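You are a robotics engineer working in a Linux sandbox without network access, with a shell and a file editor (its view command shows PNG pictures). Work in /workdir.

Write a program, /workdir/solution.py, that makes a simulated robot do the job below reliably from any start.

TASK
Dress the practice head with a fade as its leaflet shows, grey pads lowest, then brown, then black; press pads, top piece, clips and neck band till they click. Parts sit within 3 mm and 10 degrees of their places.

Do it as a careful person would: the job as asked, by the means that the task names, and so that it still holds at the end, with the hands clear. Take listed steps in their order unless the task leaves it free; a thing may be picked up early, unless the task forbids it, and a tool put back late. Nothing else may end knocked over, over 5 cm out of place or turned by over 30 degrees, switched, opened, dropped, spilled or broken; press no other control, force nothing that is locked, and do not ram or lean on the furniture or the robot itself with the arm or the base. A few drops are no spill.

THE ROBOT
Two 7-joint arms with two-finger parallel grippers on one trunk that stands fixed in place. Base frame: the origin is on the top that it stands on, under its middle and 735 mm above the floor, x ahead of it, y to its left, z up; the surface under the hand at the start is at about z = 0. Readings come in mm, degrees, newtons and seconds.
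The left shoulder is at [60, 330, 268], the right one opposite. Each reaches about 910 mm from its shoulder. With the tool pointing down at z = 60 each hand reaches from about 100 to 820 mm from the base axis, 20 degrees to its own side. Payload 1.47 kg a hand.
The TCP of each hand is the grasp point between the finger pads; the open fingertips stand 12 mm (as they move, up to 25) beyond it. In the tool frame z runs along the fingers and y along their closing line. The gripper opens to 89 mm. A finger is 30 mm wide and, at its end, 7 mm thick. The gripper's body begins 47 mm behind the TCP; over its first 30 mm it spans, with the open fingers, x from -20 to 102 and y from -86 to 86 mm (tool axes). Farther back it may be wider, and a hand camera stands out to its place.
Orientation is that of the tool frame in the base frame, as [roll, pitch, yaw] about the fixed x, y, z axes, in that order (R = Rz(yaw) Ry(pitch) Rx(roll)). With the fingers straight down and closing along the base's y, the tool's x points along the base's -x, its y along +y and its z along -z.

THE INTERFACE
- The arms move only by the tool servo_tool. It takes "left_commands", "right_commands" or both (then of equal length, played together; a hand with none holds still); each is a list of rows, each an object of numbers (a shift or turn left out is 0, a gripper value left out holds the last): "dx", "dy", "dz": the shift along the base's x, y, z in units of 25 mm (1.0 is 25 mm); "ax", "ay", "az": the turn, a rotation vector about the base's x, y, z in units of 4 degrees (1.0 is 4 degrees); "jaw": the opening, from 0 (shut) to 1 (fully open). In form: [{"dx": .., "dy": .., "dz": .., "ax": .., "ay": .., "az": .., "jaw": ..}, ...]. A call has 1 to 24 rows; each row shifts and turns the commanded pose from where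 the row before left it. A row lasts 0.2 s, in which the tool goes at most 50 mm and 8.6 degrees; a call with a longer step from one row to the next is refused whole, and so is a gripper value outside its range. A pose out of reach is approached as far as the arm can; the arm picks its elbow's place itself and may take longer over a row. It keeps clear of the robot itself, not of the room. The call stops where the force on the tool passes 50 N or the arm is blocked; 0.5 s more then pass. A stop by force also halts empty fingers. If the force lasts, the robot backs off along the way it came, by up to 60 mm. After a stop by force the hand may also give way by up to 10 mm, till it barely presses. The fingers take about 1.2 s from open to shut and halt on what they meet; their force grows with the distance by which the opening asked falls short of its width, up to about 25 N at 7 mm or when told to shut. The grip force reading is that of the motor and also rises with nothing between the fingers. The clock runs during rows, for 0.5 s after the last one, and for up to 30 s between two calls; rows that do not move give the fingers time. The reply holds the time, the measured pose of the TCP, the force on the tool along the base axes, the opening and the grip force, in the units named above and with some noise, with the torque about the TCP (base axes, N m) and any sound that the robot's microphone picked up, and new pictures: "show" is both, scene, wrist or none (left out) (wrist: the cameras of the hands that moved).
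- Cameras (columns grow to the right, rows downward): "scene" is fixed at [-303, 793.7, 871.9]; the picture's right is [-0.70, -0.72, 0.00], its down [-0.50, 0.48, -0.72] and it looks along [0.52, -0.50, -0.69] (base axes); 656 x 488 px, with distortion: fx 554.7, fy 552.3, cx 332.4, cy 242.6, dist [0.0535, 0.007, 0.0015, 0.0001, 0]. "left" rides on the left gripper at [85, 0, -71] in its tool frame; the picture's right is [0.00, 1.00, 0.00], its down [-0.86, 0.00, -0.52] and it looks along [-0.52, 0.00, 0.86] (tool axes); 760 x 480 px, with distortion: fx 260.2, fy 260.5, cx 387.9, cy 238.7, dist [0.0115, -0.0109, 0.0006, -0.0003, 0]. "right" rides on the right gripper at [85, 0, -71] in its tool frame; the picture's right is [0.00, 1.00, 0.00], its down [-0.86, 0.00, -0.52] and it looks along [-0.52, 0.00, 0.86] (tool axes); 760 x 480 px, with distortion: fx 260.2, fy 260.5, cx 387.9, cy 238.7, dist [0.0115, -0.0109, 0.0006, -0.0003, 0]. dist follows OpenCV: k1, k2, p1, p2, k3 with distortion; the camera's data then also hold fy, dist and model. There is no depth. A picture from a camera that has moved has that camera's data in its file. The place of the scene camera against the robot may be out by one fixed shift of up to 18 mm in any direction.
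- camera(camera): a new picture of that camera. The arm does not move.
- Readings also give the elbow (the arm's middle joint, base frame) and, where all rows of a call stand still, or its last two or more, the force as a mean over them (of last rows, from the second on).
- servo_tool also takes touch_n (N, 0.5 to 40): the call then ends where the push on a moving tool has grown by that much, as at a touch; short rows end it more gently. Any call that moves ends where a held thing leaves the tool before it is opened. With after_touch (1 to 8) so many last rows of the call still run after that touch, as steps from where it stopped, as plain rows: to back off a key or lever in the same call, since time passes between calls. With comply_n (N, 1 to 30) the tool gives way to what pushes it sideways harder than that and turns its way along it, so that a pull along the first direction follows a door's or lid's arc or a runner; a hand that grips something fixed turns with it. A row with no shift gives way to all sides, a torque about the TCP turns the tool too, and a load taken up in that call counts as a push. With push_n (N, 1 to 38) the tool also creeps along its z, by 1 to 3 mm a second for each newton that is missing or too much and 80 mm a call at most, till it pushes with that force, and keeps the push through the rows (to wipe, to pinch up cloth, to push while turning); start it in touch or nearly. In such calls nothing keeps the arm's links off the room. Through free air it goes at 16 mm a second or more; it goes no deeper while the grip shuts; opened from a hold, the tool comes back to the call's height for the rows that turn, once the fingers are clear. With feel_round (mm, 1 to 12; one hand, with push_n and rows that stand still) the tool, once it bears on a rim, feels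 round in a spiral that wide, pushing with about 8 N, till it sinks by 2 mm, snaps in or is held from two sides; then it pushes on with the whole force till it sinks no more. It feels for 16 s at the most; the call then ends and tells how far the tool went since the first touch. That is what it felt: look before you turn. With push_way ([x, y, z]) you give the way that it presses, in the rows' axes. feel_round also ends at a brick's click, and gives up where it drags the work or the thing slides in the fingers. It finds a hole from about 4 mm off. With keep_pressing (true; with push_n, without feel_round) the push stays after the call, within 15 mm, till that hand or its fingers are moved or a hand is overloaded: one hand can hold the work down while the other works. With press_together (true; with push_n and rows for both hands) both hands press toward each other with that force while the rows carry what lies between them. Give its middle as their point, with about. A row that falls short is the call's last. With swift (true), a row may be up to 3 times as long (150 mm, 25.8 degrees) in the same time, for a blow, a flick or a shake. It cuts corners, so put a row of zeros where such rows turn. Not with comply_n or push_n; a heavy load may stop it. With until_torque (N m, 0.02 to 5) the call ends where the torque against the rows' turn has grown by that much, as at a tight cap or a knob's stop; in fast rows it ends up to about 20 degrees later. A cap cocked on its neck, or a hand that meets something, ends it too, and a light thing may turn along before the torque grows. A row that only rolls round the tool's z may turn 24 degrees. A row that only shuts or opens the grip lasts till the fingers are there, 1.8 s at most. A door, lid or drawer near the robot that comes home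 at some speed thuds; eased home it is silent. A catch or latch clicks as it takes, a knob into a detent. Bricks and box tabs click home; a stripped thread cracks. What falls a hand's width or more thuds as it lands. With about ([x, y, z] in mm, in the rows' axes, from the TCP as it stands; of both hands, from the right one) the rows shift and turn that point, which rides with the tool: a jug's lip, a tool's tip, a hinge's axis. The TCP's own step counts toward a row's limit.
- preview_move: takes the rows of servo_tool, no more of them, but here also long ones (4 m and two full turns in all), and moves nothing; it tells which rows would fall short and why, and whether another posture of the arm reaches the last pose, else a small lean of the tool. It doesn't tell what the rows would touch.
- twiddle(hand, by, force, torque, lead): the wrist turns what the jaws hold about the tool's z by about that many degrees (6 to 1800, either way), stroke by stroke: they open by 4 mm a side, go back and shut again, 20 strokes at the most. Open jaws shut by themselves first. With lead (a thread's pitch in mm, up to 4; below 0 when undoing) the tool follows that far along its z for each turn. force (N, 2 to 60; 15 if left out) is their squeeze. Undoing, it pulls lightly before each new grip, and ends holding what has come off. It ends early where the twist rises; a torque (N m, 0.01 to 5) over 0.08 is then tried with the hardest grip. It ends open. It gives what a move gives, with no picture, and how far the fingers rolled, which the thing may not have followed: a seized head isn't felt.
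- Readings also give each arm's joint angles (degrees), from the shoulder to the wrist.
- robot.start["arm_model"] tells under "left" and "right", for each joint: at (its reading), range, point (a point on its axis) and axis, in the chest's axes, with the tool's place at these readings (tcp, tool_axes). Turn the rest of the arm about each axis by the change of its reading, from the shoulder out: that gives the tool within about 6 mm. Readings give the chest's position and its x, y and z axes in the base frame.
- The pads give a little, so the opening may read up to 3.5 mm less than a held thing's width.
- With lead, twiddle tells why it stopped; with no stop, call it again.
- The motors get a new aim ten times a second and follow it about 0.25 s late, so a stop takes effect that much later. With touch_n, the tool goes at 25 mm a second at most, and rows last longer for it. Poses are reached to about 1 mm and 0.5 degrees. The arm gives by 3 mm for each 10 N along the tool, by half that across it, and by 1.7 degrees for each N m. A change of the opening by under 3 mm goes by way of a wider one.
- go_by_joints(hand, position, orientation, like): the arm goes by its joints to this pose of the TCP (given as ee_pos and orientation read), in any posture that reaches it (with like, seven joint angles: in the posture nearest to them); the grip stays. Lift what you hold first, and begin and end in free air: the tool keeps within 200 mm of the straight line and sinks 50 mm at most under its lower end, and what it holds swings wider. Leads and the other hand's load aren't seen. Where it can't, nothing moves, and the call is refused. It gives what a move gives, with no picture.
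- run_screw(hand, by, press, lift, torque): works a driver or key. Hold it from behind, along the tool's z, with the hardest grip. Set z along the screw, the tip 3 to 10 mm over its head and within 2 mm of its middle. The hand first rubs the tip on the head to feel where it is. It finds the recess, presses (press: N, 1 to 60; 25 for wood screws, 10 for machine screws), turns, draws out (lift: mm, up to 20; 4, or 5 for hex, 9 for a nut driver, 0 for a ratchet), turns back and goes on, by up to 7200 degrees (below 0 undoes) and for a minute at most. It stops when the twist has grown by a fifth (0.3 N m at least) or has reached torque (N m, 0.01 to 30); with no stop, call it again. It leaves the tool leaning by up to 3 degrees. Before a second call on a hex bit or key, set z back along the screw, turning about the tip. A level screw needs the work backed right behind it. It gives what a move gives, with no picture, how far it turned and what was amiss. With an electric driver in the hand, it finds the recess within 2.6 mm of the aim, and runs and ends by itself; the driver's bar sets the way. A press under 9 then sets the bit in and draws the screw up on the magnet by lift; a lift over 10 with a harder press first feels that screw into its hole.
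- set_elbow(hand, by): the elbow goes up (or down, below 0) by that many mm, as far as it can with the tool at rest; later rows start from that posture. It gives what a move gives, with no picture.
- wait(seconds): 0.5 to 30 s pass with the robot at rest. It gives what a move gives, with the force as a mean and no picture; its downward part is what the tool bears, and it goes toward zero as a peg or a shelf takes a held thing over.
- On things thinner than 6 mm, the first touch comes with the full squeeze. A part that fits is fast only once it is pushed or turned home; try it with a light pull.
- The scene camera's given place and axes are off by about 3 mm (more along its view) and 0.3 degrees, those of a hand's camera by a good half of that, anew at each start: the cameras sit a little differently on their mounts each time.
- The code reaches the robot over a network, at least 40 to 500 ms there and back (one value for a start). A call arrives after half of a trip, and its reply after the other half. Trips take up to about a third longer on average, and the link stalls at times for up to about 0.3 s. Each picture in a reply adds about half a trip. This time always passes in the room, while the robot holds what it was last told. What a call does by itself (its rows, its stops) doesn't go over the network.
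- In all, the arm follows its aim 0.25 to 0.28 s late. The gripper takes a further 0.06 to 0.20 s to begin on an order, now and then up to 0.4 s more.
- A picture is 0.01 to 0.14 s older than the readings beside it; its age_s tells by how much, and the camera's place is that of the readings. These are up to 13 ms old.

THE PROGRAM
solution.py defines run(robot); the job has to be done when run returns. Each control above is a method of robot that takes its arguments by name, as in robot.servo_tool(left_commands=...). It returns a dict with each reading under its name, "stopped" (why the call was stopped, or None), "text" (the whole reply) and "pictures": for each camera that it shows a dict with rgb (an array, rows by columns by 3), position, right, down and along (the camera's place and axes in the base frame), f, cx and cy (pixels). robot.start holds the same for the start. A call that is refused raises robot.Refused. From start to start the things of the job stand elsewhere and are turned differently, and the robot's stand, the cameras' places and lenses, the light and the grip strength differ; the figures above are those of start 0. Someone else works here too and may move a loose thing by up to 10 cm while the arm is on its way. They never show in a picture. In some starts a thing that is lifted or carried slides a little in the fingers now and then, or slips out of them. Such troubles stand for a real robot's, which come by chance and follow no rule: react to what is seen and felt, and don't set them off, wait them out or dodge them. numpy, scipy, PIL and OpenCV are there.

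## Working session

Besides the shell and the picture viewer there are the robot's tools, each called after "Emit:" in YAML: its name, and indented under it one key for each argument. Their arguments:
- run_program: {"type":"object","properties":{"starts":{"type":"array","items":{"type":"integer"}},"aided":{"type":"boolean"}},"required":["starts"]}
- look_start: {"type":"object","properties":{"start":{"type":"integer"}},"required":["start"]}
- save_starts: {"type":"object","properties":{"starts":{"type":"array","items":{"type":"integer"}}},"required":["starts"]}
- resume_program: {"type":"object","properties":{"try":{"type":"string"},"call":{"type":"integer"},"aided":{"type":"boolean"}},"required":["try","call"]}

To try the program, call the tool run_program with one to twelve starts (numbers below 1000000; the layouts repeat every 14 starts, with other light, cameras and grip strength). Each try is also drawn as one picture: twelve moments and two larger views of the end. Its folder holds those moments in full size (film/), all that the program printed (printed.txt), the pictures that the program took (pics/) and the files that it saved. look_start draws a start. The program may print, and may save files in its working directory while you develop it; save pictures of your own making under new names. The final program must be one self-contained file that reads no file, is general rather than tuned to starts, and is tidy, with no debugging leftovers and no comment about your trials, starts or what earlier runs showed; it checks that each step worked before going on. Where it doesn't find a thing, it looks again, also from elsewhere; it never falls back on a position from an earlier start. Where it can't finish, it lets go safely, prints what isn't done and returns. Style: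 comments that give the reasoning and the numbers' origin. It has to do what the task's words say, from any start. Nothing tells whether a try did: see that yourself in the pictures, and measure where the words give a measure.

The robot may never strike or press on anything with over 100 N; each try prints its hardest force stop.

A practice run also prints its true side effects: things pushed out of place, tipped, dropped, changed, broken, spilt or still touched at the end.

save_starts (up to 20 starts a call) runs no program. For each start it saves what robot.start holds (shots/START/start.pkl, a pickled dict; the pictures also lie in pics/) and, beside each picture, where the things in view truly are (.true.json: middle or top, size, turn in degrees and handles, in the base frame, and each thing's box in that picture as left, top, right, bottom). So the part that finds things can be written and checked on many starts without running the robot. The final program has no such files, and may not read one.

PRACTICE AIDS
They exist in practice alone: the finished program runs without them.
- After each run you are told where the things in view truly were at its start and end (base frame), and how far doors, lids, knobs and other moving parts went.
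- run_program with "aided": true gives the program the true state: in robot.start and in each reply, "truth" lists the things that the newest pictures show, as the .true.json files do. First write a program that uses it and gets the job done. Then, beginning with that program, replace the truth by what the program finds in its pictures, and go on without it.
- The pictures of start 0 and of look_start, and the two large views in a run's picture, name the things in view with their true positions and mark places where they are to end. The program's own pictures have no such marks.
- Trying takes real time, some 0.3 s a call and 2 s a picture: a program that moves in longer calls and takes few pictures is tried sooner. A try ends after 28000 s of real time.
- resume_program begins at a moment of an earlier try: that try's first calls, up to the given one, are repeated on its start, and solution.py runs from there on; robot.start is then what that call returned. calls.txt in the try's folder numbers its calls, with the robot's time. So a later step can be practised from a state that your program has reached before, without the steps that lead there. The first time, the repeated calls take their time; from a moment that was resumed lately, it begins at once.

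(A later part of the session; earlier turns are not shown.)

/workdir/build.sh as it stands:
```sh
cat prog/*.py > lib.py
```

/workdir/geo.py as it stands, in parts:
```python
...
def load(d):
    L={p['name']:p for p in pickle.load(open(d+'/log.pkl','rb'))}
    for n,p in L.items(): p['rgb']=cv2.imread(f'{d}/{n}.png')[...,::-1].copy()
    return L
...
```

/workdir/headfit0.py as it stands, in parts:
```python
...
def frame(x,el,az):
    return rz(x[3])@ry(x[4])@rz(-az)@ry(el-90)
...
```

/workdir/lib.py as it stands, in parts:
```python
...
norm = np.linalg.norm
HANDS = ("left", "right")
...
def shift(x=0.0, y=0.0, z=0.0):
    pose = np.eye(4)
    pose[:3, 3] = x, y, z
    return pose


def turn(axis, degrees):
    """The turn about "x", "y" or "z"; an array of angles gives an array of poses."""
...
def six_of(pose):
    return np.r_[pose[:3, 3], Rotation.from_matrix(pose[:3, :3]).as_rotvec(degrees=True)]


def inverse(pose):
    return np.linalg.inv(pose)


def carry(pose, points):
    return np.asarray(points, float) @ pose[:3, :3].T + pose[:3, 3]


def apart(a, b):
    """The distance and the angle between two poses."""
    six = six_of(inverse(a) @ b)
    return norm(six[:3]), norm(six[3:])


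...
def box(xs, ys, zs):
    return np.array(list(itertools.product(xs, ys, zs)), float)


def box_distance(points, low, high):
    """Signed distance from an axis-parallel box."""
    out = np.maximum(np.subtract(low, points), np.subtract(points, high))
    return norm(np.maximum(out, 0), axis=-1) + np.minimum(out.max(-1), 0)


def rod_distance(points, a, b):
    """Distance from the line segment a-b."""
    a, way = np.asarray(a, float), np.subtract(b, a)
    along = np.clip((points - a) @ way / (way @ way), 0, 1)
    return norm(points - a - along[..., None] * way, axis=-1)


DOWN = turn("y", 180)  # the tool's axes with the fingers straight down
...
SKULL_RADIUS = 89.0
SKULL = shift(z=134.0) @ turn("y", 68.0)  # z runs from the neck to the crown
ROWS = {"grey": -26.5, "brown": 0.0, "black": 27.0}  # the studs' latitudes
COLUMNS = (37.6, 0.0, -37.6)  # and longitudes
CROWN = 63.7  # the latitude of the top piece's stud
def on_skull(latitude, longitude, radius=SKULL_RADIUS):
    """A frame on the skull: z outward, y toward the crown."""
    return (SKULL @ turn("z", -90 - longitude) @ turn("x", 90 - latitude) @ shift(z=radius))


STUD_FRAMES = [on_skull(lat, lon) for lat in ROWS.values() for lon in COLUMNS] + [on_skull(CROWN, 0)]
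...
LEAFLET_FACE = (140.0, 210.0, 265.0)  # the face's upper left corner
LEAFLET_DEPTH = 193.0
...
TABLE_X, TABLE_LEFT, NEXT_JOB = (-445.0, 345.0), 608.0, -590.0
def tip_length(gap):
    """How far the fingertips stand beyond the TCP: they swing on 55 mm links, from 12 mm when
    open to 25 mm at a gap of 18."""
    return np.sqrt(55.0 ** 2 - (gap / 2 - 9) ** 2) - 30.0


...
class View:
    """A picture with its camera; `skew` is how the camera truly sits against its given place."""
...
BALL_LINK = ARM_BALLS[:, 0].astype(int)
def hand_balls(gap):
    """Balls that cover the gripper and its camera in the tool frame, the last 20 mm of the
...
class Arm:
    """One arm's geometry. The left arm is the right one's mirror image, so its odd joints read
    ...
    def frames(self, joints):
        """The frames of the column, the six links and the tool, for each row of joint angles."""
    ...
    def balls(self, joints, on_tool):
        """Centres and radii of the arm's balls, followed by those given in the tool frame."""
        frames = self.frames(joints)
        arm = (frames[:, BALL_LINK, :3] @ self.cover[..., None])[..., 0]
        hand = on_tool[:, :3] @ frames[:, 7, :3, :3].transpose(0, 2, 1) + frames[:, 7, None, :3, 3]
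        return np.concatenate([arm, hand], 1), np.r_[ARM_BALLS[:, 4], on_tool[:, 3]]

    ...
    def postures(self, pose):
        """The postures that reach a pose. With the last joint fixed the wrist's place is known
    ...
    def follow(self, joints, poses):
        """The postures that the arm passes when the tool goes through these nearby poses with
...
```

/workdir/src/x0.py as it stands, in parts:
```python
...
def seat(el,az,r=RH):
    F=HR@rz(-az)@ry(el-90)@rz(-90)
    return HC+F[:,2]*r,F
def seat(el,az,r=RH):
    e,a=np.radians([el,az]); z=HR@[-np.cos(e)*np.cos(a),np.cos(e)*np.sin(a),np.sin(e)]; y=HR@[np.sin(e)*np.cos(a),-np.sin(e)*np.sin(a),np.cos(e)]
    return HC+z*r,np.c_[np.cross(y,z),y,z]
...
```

View /workdir/v/a.jpg

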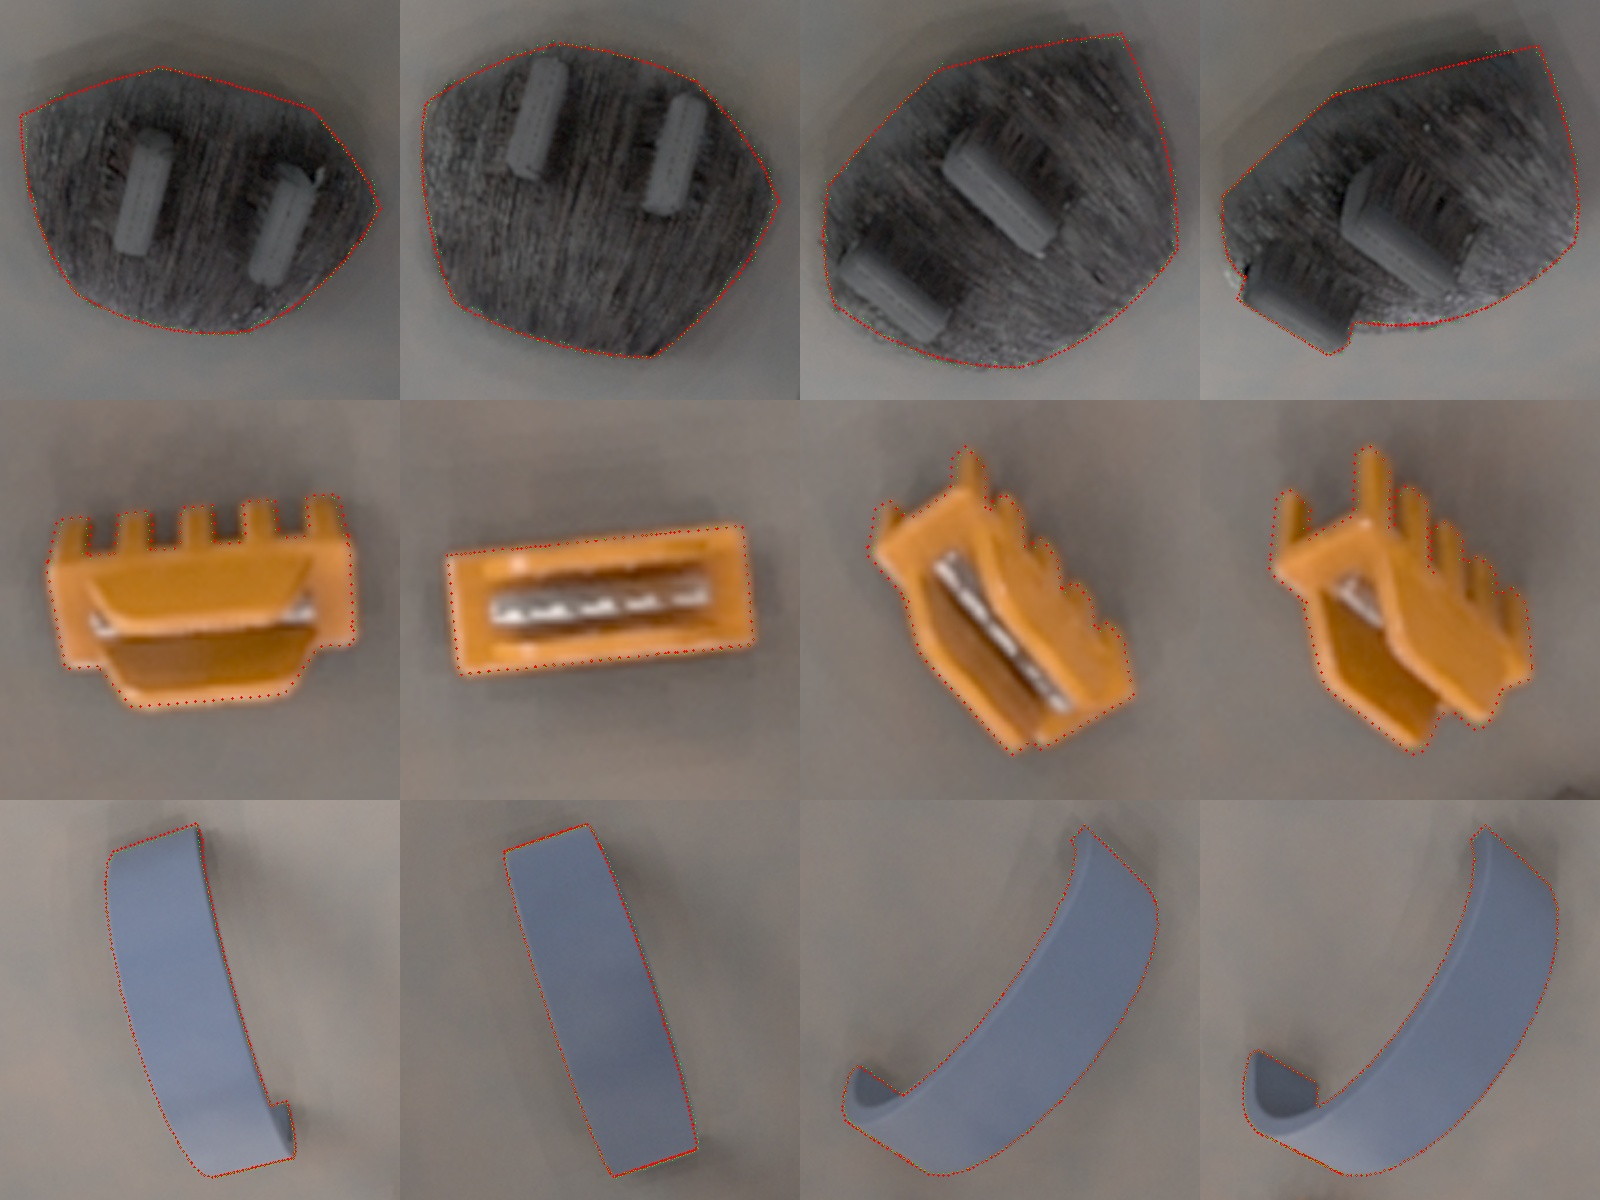

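```bash
cd /workdir && cp t.py t_shapes.py && cat > prog/25_parts.py <<'E'


def cells(lattice):
    """The convex pieces between the rows and columns of a two-layer lattice of points."""
    rows, columns = lattice.shape[:2]
    return np.array([lattice[i:i + 2, j:j + 2].reshape(8, 3)
                     for i in range(rows - 1) for j in range(columns - 1)])


def shell(directions, thickness):
    """A patch of hair that lies on the skull in these directions from its middle."""
    directions = directions / norm(directions, axis=-1, keepdims=True)
    radii = SKULL_RADIUS + np.array([[0.6], [thickness]])
    return cells(directions[:, :, None] * radii - [0, 0, SKULL_RADIUS])


def direction(latitude, longitude, stud):
    """A direction from the skull's middle, in the frame of the middle stud at latitude `stud`."""
    return carry(inverse(on_skull(stud, 0, 0)), on_skull(latitude, longitude, 1)[:3, 3])


def pad_pieces(row, thickness):
    return shell(np.array([[direction(row + lat, lon, row) for lon in np.linspace(-18.1, 18.1, 7)]
                           for lat in np.linspace(-12.9, 12.9, 5)]), thickness)


TUFTS = {"orange": shift(-20.3, -5.0, 28.5), "pink": shift(20.3, -5.0, 28.5)}  # their tops


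def top_pieces():
    corners = np.array([direction(40.8, lon, CROWN) for lon in (56.4, 18.8, -18.8, -56.4)])
    back = np.array([np.interp(np.linspace(0, 3, 10), range(4), c) for c in corners.T]).T
    front = np.linspace([-0.35, 0.58, 0.735], [0.35, 0.58, 0.735], 10)
    tufts = [carry(tuft, box((-5, 5), (-16, 16), (-20, 0))) for tuft in TUFTS.values()]
    return np.concatenate([shell(np.linspace(back, front, 8), 14.0), tufts])


def clip_pieces():
    pieces = [box((-8.4, 8.4), (-20.7, 20.7), (0, 2.3))]
    for side in (-1, 1):
        wing, teeth = side * np.array([4.4, 6.4]), side * np.array([5.9, 8.4])
        pieces.append(np.r_[box(wing, (-17, 17), [2.3]), box(wing, (-10, 10), [16])])
        pieces += [box(teeth, (y - 2.2, y + 2.2), (-12.6, 0)) for y in np.linspace(-18, 18, 5)]
    return np.array(pieces)


def band_pieces():
    angle = np.radians(np.linspace(-94.3, 94.3, 17))[:, None, None]
    radius, y = np.array([47.8, 52.6]), np.array([[-12.6], [12.6]])
    return cells(np.stack(np.broadcast_arrays(radius * np.sin(angle), y,
                                              radius * np.cos(angle) - 48), -1))


class Grasp:
    """A way to hold a part: the fingers close on `width`, their tips level with `spot`. The hand
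    is turned by `yaw` about the part's z and leans by `lean` about its closing line."""

    def __init__(self, width, spot, yaw, lean, mounts):
        self.width, self.lean = width, lean
        self.mounts = mounts  # False: good only to move the part across the table
        corner_dip = 7 * abs(np.sin(np.radians(lean)))  # a fingertip's end is 14 mm wide
        self.tool = (shift(*spot) @ shift(z=corner_dip) @ turn("z", yaw) @ turn("y", lean)
                     @ DOWN @ shift(z=-tip_length(width)))
        self.opening = min(width + 14, 88)


def grasps(width, spot, closing, mounting_lean):
    """All grasps that close along one of a part's axes, "x" or "y"."""
    return [Grasp(width, spot, yaw + 90 * (closing == "x"), lean, abs(lean) <= mounting_lean)
            for lean in (0, 12, -12, 24, -24, 36, -36, 50, -50) for yaw in (0, 180)]


class Kind:
    """A kind of part. Its frame lies where it meets its stud or tuft: z outward, y toward the
    crown. `lying` is that frame when the part lies on the table."""

    def __init__(self, name, pieces, tilt, symmetric, ways):
        self.name, self.pieces, self.symmetric, self.grasps = name, pieces, symmetric, ways
        self.low, self.high = pieces.min((0, 1)), pieces.max((0, 1))
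        self.lying = shift(z=-carry(turn("x", tilt), pieces)[..., 2].min()) @ turn("x", tilt)
        # For the planner: one 10 mm ball for each 16 mm cube that holds the middle of a piece.
        middles = pieces.mean(1)
        keep = np.unique(np.round(middles / 16), axis=0, return_inverse=True)[1].ravel()
        self.balls = np.array([[*middles[keep == k].mean(0), 10] for k in range(keep.max() + 1)])


KINDS = {kind.name: kind for kind in (
    Kind("grey", pad_pieces(ROWS["grey"], 10), 1.3, False,
         grasps(43, (0, 0, -1), "y", 36) + grasps(56, (0, 0, -2), "x", -1)),
    Kind("brown", pad_pieces(ROWS["brown"], 14), 0, True,
         grasps(46, (0, 0, 7), "y", 24) + grasps(63, (0, 0, -1), "x", -1)),
    Kind("black", pad_pieces(ROWS["black"], 18), -1.3, False,
         grasps(48, (0, 0, 11), "y", 24) + grasps(60, (0, 0, 1), "x", -1)),
    Kind("top", top_pieces(), 6.3, False, grasps(51, (0, -5, 16), "x", 36)),
    *(Kind(name, clip_pieces(), 0, True,
           grasps(17, (0, 0, -4), "x", 36) + grasps(42, (0, 0, -6), "y", -1)) for name in TUFTS),
    Kind("band", band_pieces(), 0, True, grasps(26, (0, 0, 1), "y", 36)))}
NECK = on_skull(0, 0, 48.0) @ shift(y=-108.0)  # the band's place
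E
cat > prog/65_room.py <<'E'


# ------------------------------------------------------------------------------------ the room

class Part:
    """A loose part and where it was last seen."""

    def __init__(self, kind, pose):
        self.kind, self.pose = kind, pose
        self.failures = 0

    def distance(self, points):
        return box_distance(carry(inverse(self.pose), points), self.kind.low, self.kind.high)


def head_distance(points):
    """Distance from the fully dressed head and its stand, for points in the head's frame."""
    skull = carry(inverse(SKULL), points)
    crown = carry(inverse(STUD_FRAMES[-1]), points)
    ear = np.stack([points[..., 0], abs(points[..., 1]), points[..., 2]], -1)
    return np.min([
        norm(skull, axis=-1) - SKULL_RADIUS,
        np.maximum(norm(skull - [0, 0, 9], axis=-1) - 103, skull[..., 0] + 30),  # hair
        box_distance(crown, (-29, -26, 0), (29, 16, 45)),  # tufts and clips
        norm(skull - [25, 0, -45], axis=-1) - 62,  # jaw
        np.maximum(rod_distance(skull, (0, 0, 0), (0, 0, -140)) - 50, -137 - skull[..., 2]),  # neck
        rod_distance(ear, (0, 82, 100), (28, 80, 112)) - 20,
        rod_distance(points, (-147, 0, 0), (-147, 0, 88)) - 13,  # post
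        box_distance(points, (-178, -52, 0), (-93, 52, 9))], 0)  # foot plate


def leaflet_distance(points):
    depth, half, height = LEAFLET_FACE
    face = (points[..., 2] * depth - points[..., 0] * height) / np.hypot(depth, height)
    return np.maximum(face, box_distance(points, (0, -half, 0), (LEAFLET_DEPTH, half, height)))


class Room:
    """What the arms have to keep clear of, apart from the table and each other."""

    def __init__(self):
        self.head = self.leaflet = None
        self.parts = []

    def fixed_distance(self, points):
        # The camera mast between the arms: its foot, its bracket and its pole.
        gaps = [rod_distance(points, (0, 0, 0), (0, 0, 60)) - 55,
                box_distance(points, (-135, -35, 85), (95, 35, 130)),
                rod_distance(points, (-10, 0, 120), (-230, 0, 1000)) - 25]
        if self.head is not None:
            local = carry(inverse(self.head), points)
            gaps += [head_distance(local), TABLE_X[1] + 10 - local[..., 0],  # the wall
                     box_distance(local, (100, -2000, 0), (400, NEXT_JOB, 280)),
                     box_distance(local, (-250, -2000, 0), (400, NEXT_JOB - 20, 70))]
        if self.leaflet is not None:
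            gaps.append(leaflet_distance(carry(inverse(self.leaflet), points)) - 3)
        else:
            gaps.append(points[..., 2] - LEAFLET_FACE[2] + 300 * (points[..., 0] < 160))
        return np.min(gaps, 0)

    def distance(self, points, ignore=None):
        gaps = self.fixed_distance(points)
        low = points[..., 2] < 150
        others = [part.distance(points[low]) for part in self.parts if part is not ignore]
        gaps[low] = np.min([gaps[low], *others], 0)
        return gaps
E
cat > prog/70_hand.py <<'E'


# -------------------------------------------------------------------------------------- moving

class Trouble(Exception):
    """A step didn't work; the job looks again and goes on from what it finds."""


def tip_balls(gap):
    """Balls that cover the last 20 mm of the fingers."""
    tip, inner = tip_length(gap), gap / 2
    return np.array([(x, (inner + r) * side, tip - back, r) for side in (-1, 1)
                     for x, back, r in ((-5, 4, 4), (5, 4, 4), (-8, 15, 7), (8, 15, 7))])


def leg(a, b):
    """Postures every 2 degrees along the straight way between two."""
    return np.linspace(a, b, int(abs(b - a).max() / 2) + 2)


class Planner:
    """Chooses one arm's postures and ways."""

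    MARGIN = 18.0  # kept on the way: it covers the balls' fit and the arm's lag

    def __init__(self, start, name, room):
        self.name, self.room, self.arm = name, room, Arm(start, name)
        self.other = None
        self.joints = np.array(start[name + "_joint angles"]) * self.arm.sign
        # At rest the arm is folded and points outward, off the work.
        self.rest = np.array([115 * np.sign(self.arm.base[1, 3]), -20, 0, 115, 0, 85, 0.0])
        self.random = np.random.default_rng(0)

    def clearance(self, joints, gap, load=None, ignore=None, other=None):
        """The least distance from anything, for each posture. `load` are more balls on the tool;
        `other` is the other arm's posture, its rest if left out."""
        on_tool = hand_balls(gap) if load is None else np.r_[hand_balls(gap), load]
        centres, radii = self.arm.balls(joints, on_tool)
        link = np.r_[BALL_LINK, np.full(len(on_tool), 7)]
        theirs, their_radii = self.other.arm.balls(self.other.rest if other is None else other,
                                                   np.r_[hand_balls(88), tip_balls(88)])

        def between(mine, places, sizes):
            a = centres[:, mine]
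            square = ((a ** 2).sum(-1)[:, :, None] + (places ** 2).sum(-1)[:, None]
                      - 2 * a @ places.transpose(0, 2, 1))
            return (np.sqrt(abs(square)) - radii[mine, None] - sizes).min((1, 2))

        moving, trunk, upper = link >= 2, link <= 1, (link == 2) | (link == 3)
        room = np.minimum(self.room.distance(centres[:, moving], ignore), centres[:, moving, 2])
        return np.min([(room - radii[moving]).min(1), between(moving, theirs, their_radii),
                       between(link >= 5, centres[:, trunk], radii[trunk]),
                       between(link >= 6, centres[:, upper], radii[upper])], 0)

    def station(self, poses, gap, ignore=None):
        """The best posture at the last of these poses for working at the first, with its merit;
        None if there is none."""
        starts = self.arm.postures(poses[0])
        if len(starts):
            starts = starts[self.clearance(starts, gap, ignore=ignore) > 0]
        if not len(starts):
            return None
        ways = self.arm.follow(starts[::1 + len(starts) // 60], poses)
        ways = ways[np.isfinite(ways).all((1, 2))]
        if not len(ways):
            return None
        clear = self.clearance(ways.reshape(-1, 7), gap, ignore=ignore).reshape(len(ways), -1)
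        slack = self.arm.slack(ways).min(1)
        # A stretched elbow or wrist makes the joints race; a low elbow drifts into things.
        stretch = np.minimum(ways[..., 3] - 30, abs(ways[..., 5])).min(1)
        elbow = self.arm.frames(ways[:, 0])[:, 4, 2, 3]
        merit = (np.minimum(clear.min(1), 20) + 0.3 * np.minimum(clear[:, -1], 50)
                 + 0.4 * np.minimum(slack, 30) + 0.3 * np.minimum(stretch, 20) + elbow / 50 - 64)
        merit[(clear.min(1) < 0) | (slack < 5)] = -np.inf
        best = np.argmax(merit - abs(ways[:, -1] - self.joints).max(1) / 40)
        return (ways[best, -1], merit[best]) if np.isfinite(merit[best]) else None

    def route(self, goal, gap, load):
        """Postures from here to the goal between which the joints can go straight."""
        ends = np.array([self.joints, goal])

        def clear(joints):
            return self.clearance(joints, gap, load, other=self.other.joints)

        at_ends = clear(ends) - 1

        def free(joints):
            # The ends may be tighter than the margin, so it builds up away from them.
            away = abs(joints[:, None] - ends).max(-1)
            return clear(joints) >= np.minimum((at_ends + away).min(1), self.MARGIN)

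        def open_leg(a, b):
            return free(leg(a, b)[::6]).all() and free(leg(a, b)).all()

        if open_leg(*ends):
            return [goal]
        # Two trees of stops grow from the ends, the shortest detours first, till they meet.
        trees = [[[ends[0]]], [[ends[1]]]]
        for spread in (15, 30, 45, 60, 80, 80):
            stops = (ends[0] + self.random.random((200, 1)) * (ends[1] - ends[0])
                     + self.random.normal(0, spread, (200, 7)))
            stops = stops[(self.arm.slack(stops) > 8) & free(stops)]
            for stop in sorted(stops, key=lambda q: norm(q - ends, axis=1).sum())[:60]:
                joined = []
                for tree in trees:
                    nearest = sorted(tree[1:], key=lambda way: norm(way[-1] - stop))[:2]
                    way = next((w for w in tree[:1] + nearest if open_leg(w[-1], stop)), None)
                    if way:
                        tree.append(way + [stop])
                        joined.append(way)
                if len(joined) == 2:
                    return joined[0][1:] + [stop] + joined[1][::-1]
        raise Trouble(f"no free way for the {self.name} arm")

    def split(self, a, b):
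        """Stops along a leg, close enough for go_by_joints to take the straight way: it wants
        the tool within 200 mm of the straight line and 50 mm at most under its lower end."""
        tools = self.arm.frames(leg(a, b))[:, 7, :3, 3]
        bow = norm(tools - np.linspace(tools[0], tools[-1], len(tools)), axis=1).max()
        if bow < 170 and tools[[0, -1], 2].min() - tools[:, 2].min() < 35:
            return [b]
        return self.split(a, (a + b) / 2) + self.split((a + b) / 2, b)


class Hand(Planner):
    """One arm with its gripper and camera."""

    def __init__(self, robot, name, room):
        super().__init__(robot.start, name, room)
        self.robot = robot
        self.skew = np.eye(4)  # how the camera truly sits
        self.head = None  # the head's pose as this hand measured it
        self.load = np.zeros((0, 4))  # balls round what it holds
        self.heard = []
        # The TCP's reading and the camera's place differ by a steady millimetre; everything is
        # measured with the camera, so its frame is used.
        tool = View(robot.start["pictures"][name]).tool
        self.bias = tool[:3, 3] - robot.start[name + "_ee_pos"]
        self.note(robot.start)
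        self.aim = self.pose

    def note(self, reply):
        def read(what):
            return np.array(reply[f"{self.name}_{what}"], float)

        self.pose = shift(*(read("ee_pos") + self.bias))
        self.pose[:3, :3] = Rotation.from_euler("xyz", read("orientation"), degrees=True).as_matrix()
        self.joints = read("joint angles") * self.arm.sign
        self.force, self.gap = read("ft_force"), float(read("finger_gap"))
        self.stopped, self.text = reply.get("stopped"), reply.get("text", "")
        for line in re.findall(r"heard: (.*)", self.text):
            self.heard += re.findall(r"snap|click|pop|thud", line)

    def servo(self, rows, **options):
        self.note(self.robot.servo_tool(**{self.name + "_commands": rows}, **options))

    def move(self, *stages, gap=None, hold=0, **options):
        """Straight lines through stages of (pose, mm per row). True if it got to the end."""
        rows, aims = [], [self.aim]
        for pose, pace in stages:
            first = aims[-1]
            way = pose[:3, 3] - first[:3, 3]
            twist = six_of(pose @ inverse(first))[3:]
            count = int(max(1, np.ceil(norm(way) / pace), np.ceil(norm(twist) / 6)))
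            row = dict(zip(("dx", "dy", "dz", "ax", "ay", "az"),
                           (np.r_[way / 25, twist / 4] / count).tolist()))
            rows += [row if gap is None else {**row, "jaw": gap / 89}] * count
            aims.append(pose)
        rows += [{"dx": 0.0}] * hold
        for first in range(0, len(rows), 24):
            self.servo(rows[first:first + 24], **options)
            if self.stopped or "out of reach" in self.text:
                self.aim = self.pose
                if "row's line" in self.text:  # after a touch the aim stays on the line
                    way = way / norm(way)
                    self.aim = shift(*way * (way @ (self.pose - aims[-1])[:3, 3])) @ aims[-1]
                return False
        self.aim = aims[-1]
        return True

    def grip(self, gap):
        self.servo([{"jaw": gap / 89}])

    def travel(self, goal):
        """Go to a posture by a free way. The other arm makes room first."""
        if abs(goal - self.rest).max() > 1:
            self.other.park()
        for _ in range(4):
            stops = [self.joints] + self.route(goal, self.gap, np.r_[tip_balls(self.gap), self.load])
            try:
                for stop in [q for a, b in zip(stops, stops[1:]) for q in self.split(a, b)]:
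                    self.go(stop)
                return
            except self.robot.Refused:
                continue
        raise Trouble(f"the {self.name} arm refused the way")

    def go(self, joints):
        pose = self.arm.frames(joints)[0, 7]
        self.note(self.robot.go_by_joints(
            hand=self.name, position=(pose[:3, 3] - self.bias).tolist(),
            orientation=Rotation.from_matrix(pose[:3, :3]).as_euler("xyz", degrees=True).tolist(),
            like=(joints * self.arm.sign).tolist()))
        self.aim = self.pose if self.stopped else pose
        if self.stopped:
            raise Trouble(f"the {self.name} arm stopped: {self.stopped}")

    def park(self):
        if apart(self.pose, self.arm.frames(self.rest)[0, 7])[0] > 20:
            self.travel(self.rest)

    def look(self):
        return View(self.robot.camera(camera=self.name)["pictures"][self.name], self.skew, self.gap)
E
cat > prog/80_plan.py <<'E'


# ------------------------------------------------------------------------------ choosing grasps

def line_of(pose, way, length):
    """Poses along a straight line from a pose."""
    return [shift(*np.multiply(way, d)) @ pose for d in np.linspace(0, length, 5)]


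LIFT = 90.0  # from a part on the table back to where the hand looks at it
STAND_OFF = 60.0  # from a part's place back to where the approach begins


def pick_station(hand, part, pose, grasp):
    """Where the arm stands to take or put down a part at this pose, as Planner.station."""
    tool = pose @ grasp.tool
    poses = line_of(tool, -tool[:3, 2], LIFT)
    tips, own = tip_balls(grasp.opening), part.kind.balls
    held = carry(inverse(grasp.tool), own[:, :3])
    room = min((hand.room.distance(np.array([carry(p, tips[:, :3]) for p in poses]), part)
                - tips[:, 3]).min(),
               (hand.room.distance(np.array([carry(p, held) for p in poses[1:]]), part)
                - own[:, 3]).min())
    found = hand.station(poses, grasp.opening, part) if room > -2 else None
    return found and (found[0], found[1] + 2 * min(room - 5, 0))


def mount_station(hand, seat, held):
    """Where the arm stands to press on a part that lies at `held` in the tool frame."""
    return hand.station(line_of(seat @ inverse(held[0]), seat[:3, 2], STAND_OFF), held[1])
E
sh build.sh; cat > t.py <<'E'
from dev import *
H=pickle.load(open('heads.pkl','rb')); LF=pickle.load(open('leaflets.pkl','rb'))
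NAMES={'stubble pad':'grey','short hair pad':'brown','long hair pad':'black','top hair piece':'top','orange claw clip':'orange','pink claw clip':'pink','neck band':'band'}
def truth_part(t):
    k=KINDS[NAMES[t['name']]]; p=turn('z',t['yaw'])@k.lying; c=carry(p,(k.low+k.high)/2)
    return Part(k,shift(t['centre'][0]-c[0],t['centre'][1]-c[1])@p)
def setup(k):
    s=pickle.load(open(f'shots/{k}/start.pkl','rb')); room=Room(); room.head=H[k][0]; room.leaflet=LF[k]
    room.parts=[truth_part(t) for t in H[k][1] if t['name'] in NAMES]
    P=[Planner(s,h,room) for h in HANDS]; P[0].other,P[1].other=P[1],P[0]; return room,P
SEATS=[(n,on_skull(l,c)) for n,l in ROWS.items() for c in COLUMNS]+[('top',STUD_FRAMES[-1])]+[(n,STUD_FRAMES[-1]@t) for n,t in TUFTS.items()]+[('band',NECK)]
if __name__=='__main__':
  for k in (0,1,2,3,4,5,8):
    room,P=setup(k); t=time.time(); print('L',k)
    for n,S in SEATS:
        out=''
        for h in P:
            out+=' | '
            for g in KINDS[n].grasps[:14]:
                r=mount_station(h,room.head@S,(inverse(g.tool),g.width+8)); out+='%4d'%r[1] if r else '   .'
        print('%-6s'%n,out)
    print(time.time()-t)
E
cp t.py feas.py; python t.py
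```

```text
L 0
grey    |    .   .   .   .   .   . -24 -38 -39 -25 -20 -25 -22 -16 |    .   .   .   .   .   .   .   .   .   .   .   .   .   .
grey    |  -10 -13 -13 -16 -13 -14 -11 -19 -19  -9 -11 -34 -34 -10 |  -11 -13  -8   .   .  -9  -8   .   .  -9 -10   .   . -10
grey    |  -12  -9 -10  -8 -10  -8 -11 -11 -10  -9 -12 -15 -12 -11 |  -11 -11 -12  -9  -9 -12 -17  -8  -8 -17 -19 -10 -10 -19
brown   |   -5  -5  -5  -4  -5  -4  -5  -5  -9  -5  -6  -8  -8  -7 |    .   .   .   .   .   . -32   .   .   . -13   .   . -26
brown   |   -8  -7  -5  -4  -4  -4  -5  -4  -5  -4  -6  -6  -8  -6 |   -5  -6  -4 -13  -9  -7  -4 -40 -14  -5  -6   .   .  -6
brown   |   -6  -5  -5  -4  -5  -4  -8  -4  -5  -5 -11  -6  -6  -7 |   -5  -5  -4  -4  -4  -4  -5  -5  -4  -6  -8  -8  -6  -7
black   |   -4  -4  -3  -3  -3  -4  -4  -4  -4  -5  -7  -6  -6  -7 |    .   .   .   .   .   .   .   .   .   . -10   .   . -13
black   |   -4  -4  -4  -4  -4  -4  -5  -5  -5  -5  -6  -6  -6  -6 |   -5  -5  -4  -8  -8  -4  -5   .   .  -5  -6   .   .  -8
black   |   -5  -5  -5  -4  -4  -5  -6  -4  -4  -6 -12  -7  -7 -12 |   -5  -4  -4  -4  -4  -5  -6  -4  -4  -4  -6  -8  -8  -6
top     |    .   .   .   .   .   .   .   .   .   .   .   .   .   . |    .   .   .   .   .   .   .   .   .   .   .   .   .   .
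orange  |    .   .   .   .   .   .   .   .   .   .   .   .   .   . |    .   .   .   .   .   .   .   .   .   .   .   .   .   .
pink    |    .   .   .   .   .   .   .   .   .   .   .   .   .   . |    .   .   .   .   .   .   .   .   .   .   .   .   .   .
band    |   -9 -11 -12 -12 -11 -14 -11 -14 -14 -10 -11 -16 -17  -9 |  -14 -19  -9   .   . -13  -9   .   .  -9 -10   .   . -10
6.669027328491211
L 1
grey    |   -9 -12 -12 -10  -8  -8 -12 -10  -9  -8 -14 -12 -11 -12 |    .   .   .   .   .   .   .   .   .   .   .   .   .   .
grey    |  -16 -17 -22 -11 -11 -23 -31  -8 -12 -31 -41 -12 -12 -41 |    .   .   .   .   .   .   .   .   .   .   .   .   .   .
grey    |    .   . -27   .   . -26 -22 -42 -42 -18 -20 -30 -27 -17 |    .   .   .   .   .   .   .   .   . -20 -34   .   . -16
brown   |   -5  -6  -4  -5  -4  -4  -4  -6  -5  -5  -8  -8  -7  -6 |    .   .   .   .   .   .   .   .   .   .   .   .   .   .
brown   |   -7  -6  -4  -6  -6  -4  -4  -5  -5  -4  -6  -6  -6  -6 |    .   .   .   .   .   .   .   .   .   . -14   .   . -23
brown   |   -5  -7  -6  -5  -4  -7  -8  -4  -4  -5  -9  -6  -7  -6 |   -7  -7  -8 -13  -7  -6  -6 -26 -13  -6  -8   .   .  -9
black   |   -4  -4  -3  -4  -4  -4  -4  -5  -5  -4  -7  -7  -7  -7 |    .   .   .   .   .   .   .   .   .   .   .   .   .   .
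black   |   -5  -4  -4  -4  -4  -4  -5  -4  -4  -5  -6  -6  -6  -6 |    .   .   .   .   .   .   .   .   .   .   .   .   .   .
black   |   -4  -4  -3  -3  -4  -4  -4  -5  -5  -4  -6  -8  -8  -6 |   -8  -8  -6   .   .  -6  -7   .   .  -7  -8   .   .  -8
top     |    .   .   .   .   .   .   .   .   .   .   .   .   .   . |    .   .   .   .   .   .   .   .   .   .   .   .   .   .
orange  |    .   .   .   .   .   .   .   .   .   .   .   .   .   . |    .   .   .   .   .   .   .   .   .   .   .   .   .   .
pink    |    .   .   .   .   .   .   .   .   .   .   .   .   .   . |    .   .   .   .   .   .   .   .   .   .   .   .   .   .
band    |  -14 -14 -17 -13 -13 -17 -21 -12 -14 -21 -22 -13 -11 -22 |    .   .   .   .   .   .   .   .   .   .   .   .   .   .
5.028822898864746
L 2
grey    |    .   . -20   .   . -20 -10   .   . -10 -11   .   . -11 |    .   .   .   .   .   . -15   .   . -25 -10   .   . -20
grey    |  -10 -10  -9 -10 -10  -8  -9 -14 -13  -8 -11 -21 -21 -10 |   -9 -10  -8 -12  -8 -10 -12 -14 -10 -12 -15   .   . -15
grey    |  -33 -28   . -11 -16   .   .  -8 -15   .   . -10 -10   . |  -22 -24 -31 -15 -13 -31   . -10 -12   . -44 -11 -11 -43
brown   |   -5  -5  -4  -5  -5  -4  -4  -6  -6  -5  -7  -9 -11  -7 |  -29   . -11   .   . -25  -8   .   . -10  -6   .   .  -6
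brown   |   -5  -5  -4  -5  -4  -4  -5  -8  -4  -4  -7  -6  -6  -6 |   -5  -5  -4  -4  -4  -4  -4  -5  -4  -4  -6 -14  -8  -6
brown   |  -15  -5 -17  -4  -5  -6 -27  -4  -5 -16   .  -6  -6   . |   -4  -5  -4  -4  -6  -5  -5  -4  -5  -7  -7  -6  -6 -10
black   |   -4  -4  -4  -3  -3  -3  -4  -4  -4  -4  -7  -7  -5  -7 |    .   .   .   .   .   .  -5   .   .  -6  -8   .   .  -8
black   |   -4  -4  -4  -4  -4  -4  -5  -4  -5  -5  -7  -6  -7  -7 |   -5  -5  -4  -5  -5  -4  -4  -6  -6  -5  -6  -9  -9  -7
black   |   -9  -8   .  -4  -5   .   .  -5  -5   .   .  -7  -8   . |   -4  -4  -3  -3  -3  -3  -4  -4  -4  -4  -6  -7  -7  -6
top     |    .   .   .   .   .   .   .   .   .   .   .   .   .   . |    .   .   .   .   .   .   .   .   .   .   .   .   .   .
orange  |    .   .   .   .   .   .   .   .   .   .   .   .   .   . |    .   .   .   .   .   .   .   .   .   .   .   .   .   .
pink    |    .   .   .   .   .   .   .   .   .   .   .   .   .   . |    .   .   .   .   .   .   .   .   .   .   .   .   .   .
band    |  -10 -10 -12  -9  -9  -9 -11 -11  -9  -9 -12 -18 -16 -10 |   -9 -10 -10 -14  -9  -9  -9 -17 -13  -9 -14 -31 -27 -13
7.4328835010528564
L 3
grey    |  -32 -32 -16   .   . -17 -10   .   . -10 -13   .   . -13 |    .   . -18   .   . -26  -8   .   . -17 -10   .   . -15
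grey    |  -10  -9  -9 -10 -10  -8 -11 -12 -12  -8 -20 -18 -18 -19 |   -9 -10 -11  -9  -8 -11 -12  -9  -8 -12 -18 -16 -15 -19
grey    |    .   .   . -24 -34   .   .  -8 -20   .   . -10 -15   . |  -36 -36   . -16 -18   .   .  -9  -9   .   . -14 -13   .
brown   |   -5  -5  -4  -4  -6  -4  -4  -6  -8  -5  -6  -9 -11  -6 |  -10 -19  -4 -25 -15 -15  -4   .   .  -5  -6   .   .  -6
brown   |   -5  -5  -4  -4  -4  -4  -5  -4  -5  -4  -7  -6  -8  -6 |   -5  -7  -4  -4  -4  -4  -6  -5  -4  -4  -9  -7  -6  -6
brown   |  -26 -13 -42  -5 -15 -25   .  -4  -5   .   .  -6  -6   . |   -5  -5  -4  -4  -4  -4  -6  -4  -7  -6  -8  -6  -6 -10
black   |   -4  -4  -3  -3  -3  -4  -4  -4  -4  -4  -7  -5  -6  -7 |    .   .  -5   .   .  -5  -5   .   .  -5  -7   .   .  -8
black   |   -4  -4  -5  -4  -4  -4  -5  -5  -5  -5  -7  -6  -6  -7 |   -4  -4  -4  -4  -4  -4  -4  -5  -5  -4  -6  -7  -7  -7
black   |    .   .   .  -5  -6   .   .  -5  -5   .   .  -8  -8   . |   -4  -4  -3  -3  -3  -3  -4  -4  -4  -4  -6  -7  -7  -5
top     |    .   .   .   .   .   .   .   .   .   .   .   .   .   . |    .   .   .   .   .   .   .   .   .   .   .   .   .   .
orange  |    .   .   .   .   .   .   .   .   .   .   .   .   .   . |    .   .   .   .   .   .   .   .   .   .   .   .   .   .
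pink    |    .   .   .   .   .   .   .   .   .   .   .   .   .   . |    .   .   .   .   .   .   .   .   .   .   .   .   .   .
band    |  -10  -9 -10 -10  -9  -9 -14  -9  -9  -9 -22 -14 -14 -16 |   -9 -10 -10 -12  -9  -9  -9 -12  -9  -9 -15 -15 -13 -15
7.237400054931641
L 4
grey    |  -16 -16 -12 -17 -17 -12 -14 -28 -29 -13 -11   .   . -11 |  -10 -11 -11 -15 -10 -10 -13 -24 -19 -18 -15 -28 -27 -19
grey    |  -12 -13 -15 -13 -13 -10   . -15 -16   .   . -11 -11   . |  -13 -16 -13 -16 -16 -14 -17 -15 -14 -16 -36 -11 -11 -36
grey    |    .   .   .   .   .   .   .   .   .   .   . -29 -30   . |    .   .   .   .   .   .   . -31 -22   .   . -23 -14   .
brown   |   -4  -5  -4  -6  -7  -6  -4  -9 -11  -4  -7 -12 -13  -6 |   -5  -9  -4  -8  -5  -8  -4 -15 -10  -5  -6 -17 -15  -9
brown   |   -5  -5 -12  -4  -6 -11   .  -4  -4   .   .  -7  -6   . |   -7  -7  -5  -5  -4  -4  -5  -8  -4  -5  -7  -9  -6  -6
brown   |    .   .   .   .   .   .   .   .   .   .   .   .   .   . |   -7  -7  -7  -5  -5  -7  -7  -5  -5  -8  -8  -7  -8 -12
black   |   -5  -4  -3  -3  -4  -3  -4  -4  -5  -4  -7  -6  -6  -7 |   -5  -5  -4  -5  -5  -4  -4  -6  -6  -5  -7   .   .  -7
black   |   -5  -5  -5  -4  -4  -5  -6  -4  -4  -6   .  -6  -7   . |   -4  -4  -4  -4  -4  -4  -5  -5  -5  -5  -6  -6  -6  -8
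black   |    .   .   .   .   .   .   .  -7 -11   .   .  -8 -12   . |   -4  -4  -3  -4  -4  -3  -4  -5  -5  -4  -5  -8  -8  -5
top     |    .   .   .   .   .   .   .   .   .   .   .   .   .   . |    .   .   .   .   .   .   .   .   .   .   .   .   .   .
orange  |    .   .   .   .   .   .   .   .   .   .   .   .   .   . |    .   .   .   .   .   .   .   .   .   .   .   .   .   .
pink    |    .   .   .   .   .   .   .   .   .   .   .   .   .   . |    .   .   .   .   .   .   .   .   .   .   .   .   .   .
band    |  -11  -9 -25  -9 -10 -23   .  -9 -10   .   . -10 -10   . |  -13 -11 -11 -12 -11 -11 -16 -11  -9 -14 -19 -11  -9 -19
6.502793550491333
L 5
grey    |  -11 -11  -9 -11 -11  -8  -9 -17 -17  -8 -10 -20 -20 -10 |   -9 -12  -8 -10  -8 -10 -12 -10  -9 -11 -13 -12 -11 -12
grey    |  -17 -14   .  -9  -9   .   .  -8 -10   .   . -10 -10   . |  -13 -11 -17 -12 -15 -14 -21 -11 -10 -21 -36 -10 -10 -36
grey    |    .   .   .   .   .   .   .   .   .   .   .   .   .   . |    .   .   .   .   .   . -30 -26 -28 -31 -25 -22 -19 -21
brown   |   -5  -7  -4  -4  -5  -4  -5  -4  -5  -4  -9  -7  -7  -6 |   -5  -6  -4  -6  -4  -5  -4  -8  -5  -5  -6 -11  -7  -6
brown   |   -6  -5 -16  -4  -4 -11   .  -4  -5 -17   .  -7  -6   . |   -7  -9  -4  -4  -4  -4  -4  -5  -4  -5  -6  -7  -6  -8
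brown   |    .   .   .   .   .   .   .   .   .   .   . -17 -26   . |   -5  -5  -4  -5  -4  -6  -5  -5  -5  -8  -8  -6  -7  -8
black   |   -4  -4  -4  -4  -5  -4  -4  -4  -4  -4  -8  -6  -7  -8 |   -5  -5  -4  -5  -4  -4  -4  -6  -5  -4  -7  -9  -9  -7
black   |   -5  -5   .  -4  -4   .   .  -5  -5   .   .  -6  -6   . |   -4  -4  -4  -4  -4  -4  -5  -4  -5  -5  -6  -6  -6  -6
black   |    .   .   .   .   .   .   .   .   .   .   . -13 -18   . |   -4  -4  -3  -3  -4  -3  -4  -4  -5  -4  -6  -7  -8  -6
top     |    .   .   .   .   .   .   .   .   .   .   .   .   .   . |    .   .   .   .   .   .   .   .   .   .   .   .   .   .
orange  |    .   .   .   .   .   .   .   .   .   .   .   .   .   . |    .   .   .   .   .   .   .   .   .   .   .   .   .   .
pink    |    .   .   .   .   .   .   .   .   .   .   .   .   .   . |    .   .   .   .   .   .   .   .   .   .   .   .   .   .
band    |  -21 -18   .  -9 -13   .   . -11  -9   .   . -10 -10   . |  -11 -10 -12 -10 -13 -12 -14 -12 -10 -15 -17 -11 -10 -17
5.899228096008301
L 8
grey    |  -21 -19 -12 -25 -26 -12 -12   .   . -12 -10   .   . -10 |  -16 -21  -8 -39 -25 -14  -8   .   . -13 -10   .   . -10
grey    |  -11  -9 -11  -8  -9  -8 -19 -10 -10 -18   . -14 -13   . |  -12 -12 -10  -9  -8 -10 -16  -9  -8 -15 -23 -11 -10 -22
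grey    |    .   .   .   .   .   .   . -32 -39   .   . -10 -18   . |    .   .   . -25 -25   .   . -12 -12   . -49 -10 -10 -49
brown   |   -4  -4  -4  -5  -6  -6  -4  -6 -10  -4  -7  -9 -12  -6 |   -5 -14  -4 -15  -6  -5  -4 -24 -10  -5  -6 -34 -34  -9
brown   |   -5  -5  -5  -4  -4  -4  -6  -4  -4  -5 -19  -6  -6  -9 |   -5  -7  -5  -4  -4  -4  -8  -5  -4  -4  -6  -7  -6  -6
brown   |  -48 -33   . -15 -40   .   .  -8 -19   .   .  -6  -7   . |   -5  -5  -4  -4  -4  -4  -5  -4  -5  -6  -8  -6  -9 -11
black   |   -4  -4  -4  -4  -5  -3  -4  -4  -4  -4  -7  -6  -6  -7 |   -6  -6  -4   .   .  -4  -4   .   .  -5  -7   .   .  -7
black   |   -5  -5  -5  -4  -4  -5  -6  -4  -5  -6 -15  -6  -7 -15 |   -4  -4  -4  -4  -4  -4  -5  -5  -5  -5  -6  -7  -7  -6
black   |    .   .   .   .   .   .   .  -5  -6   .   .  -8  -8   . |   -4  -4  -3  -3  -3  -3  -4  -4  -4  -4  -6  -7  -7  -6
top     |    .   .   .   .   .   .   .   .   .   .   .   .   .   . |    .   .   .   .   .   .   .   .   .   .   .   .   .   .
orange  |    .   .   .   .   .   .   .   .   .   .   .   .   .   . |    .   .   .   .   .   .   .   .   .   .   .   .   .   .
pink    |    .   .   .   .   .   .   .   .   .   .   .   .   .   . |    .   .   .   .   .   .   .   .   .   .   .   .   .   .
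band    |  -11  -9 -12  -9  -9  -9 -23  -9  -9 -19   . -14 -12   . |  -12  -9 -11 -11  -9  -9 -12 -12  -9 -10 -18 -12  -9 -16
6.1671833992004395
```

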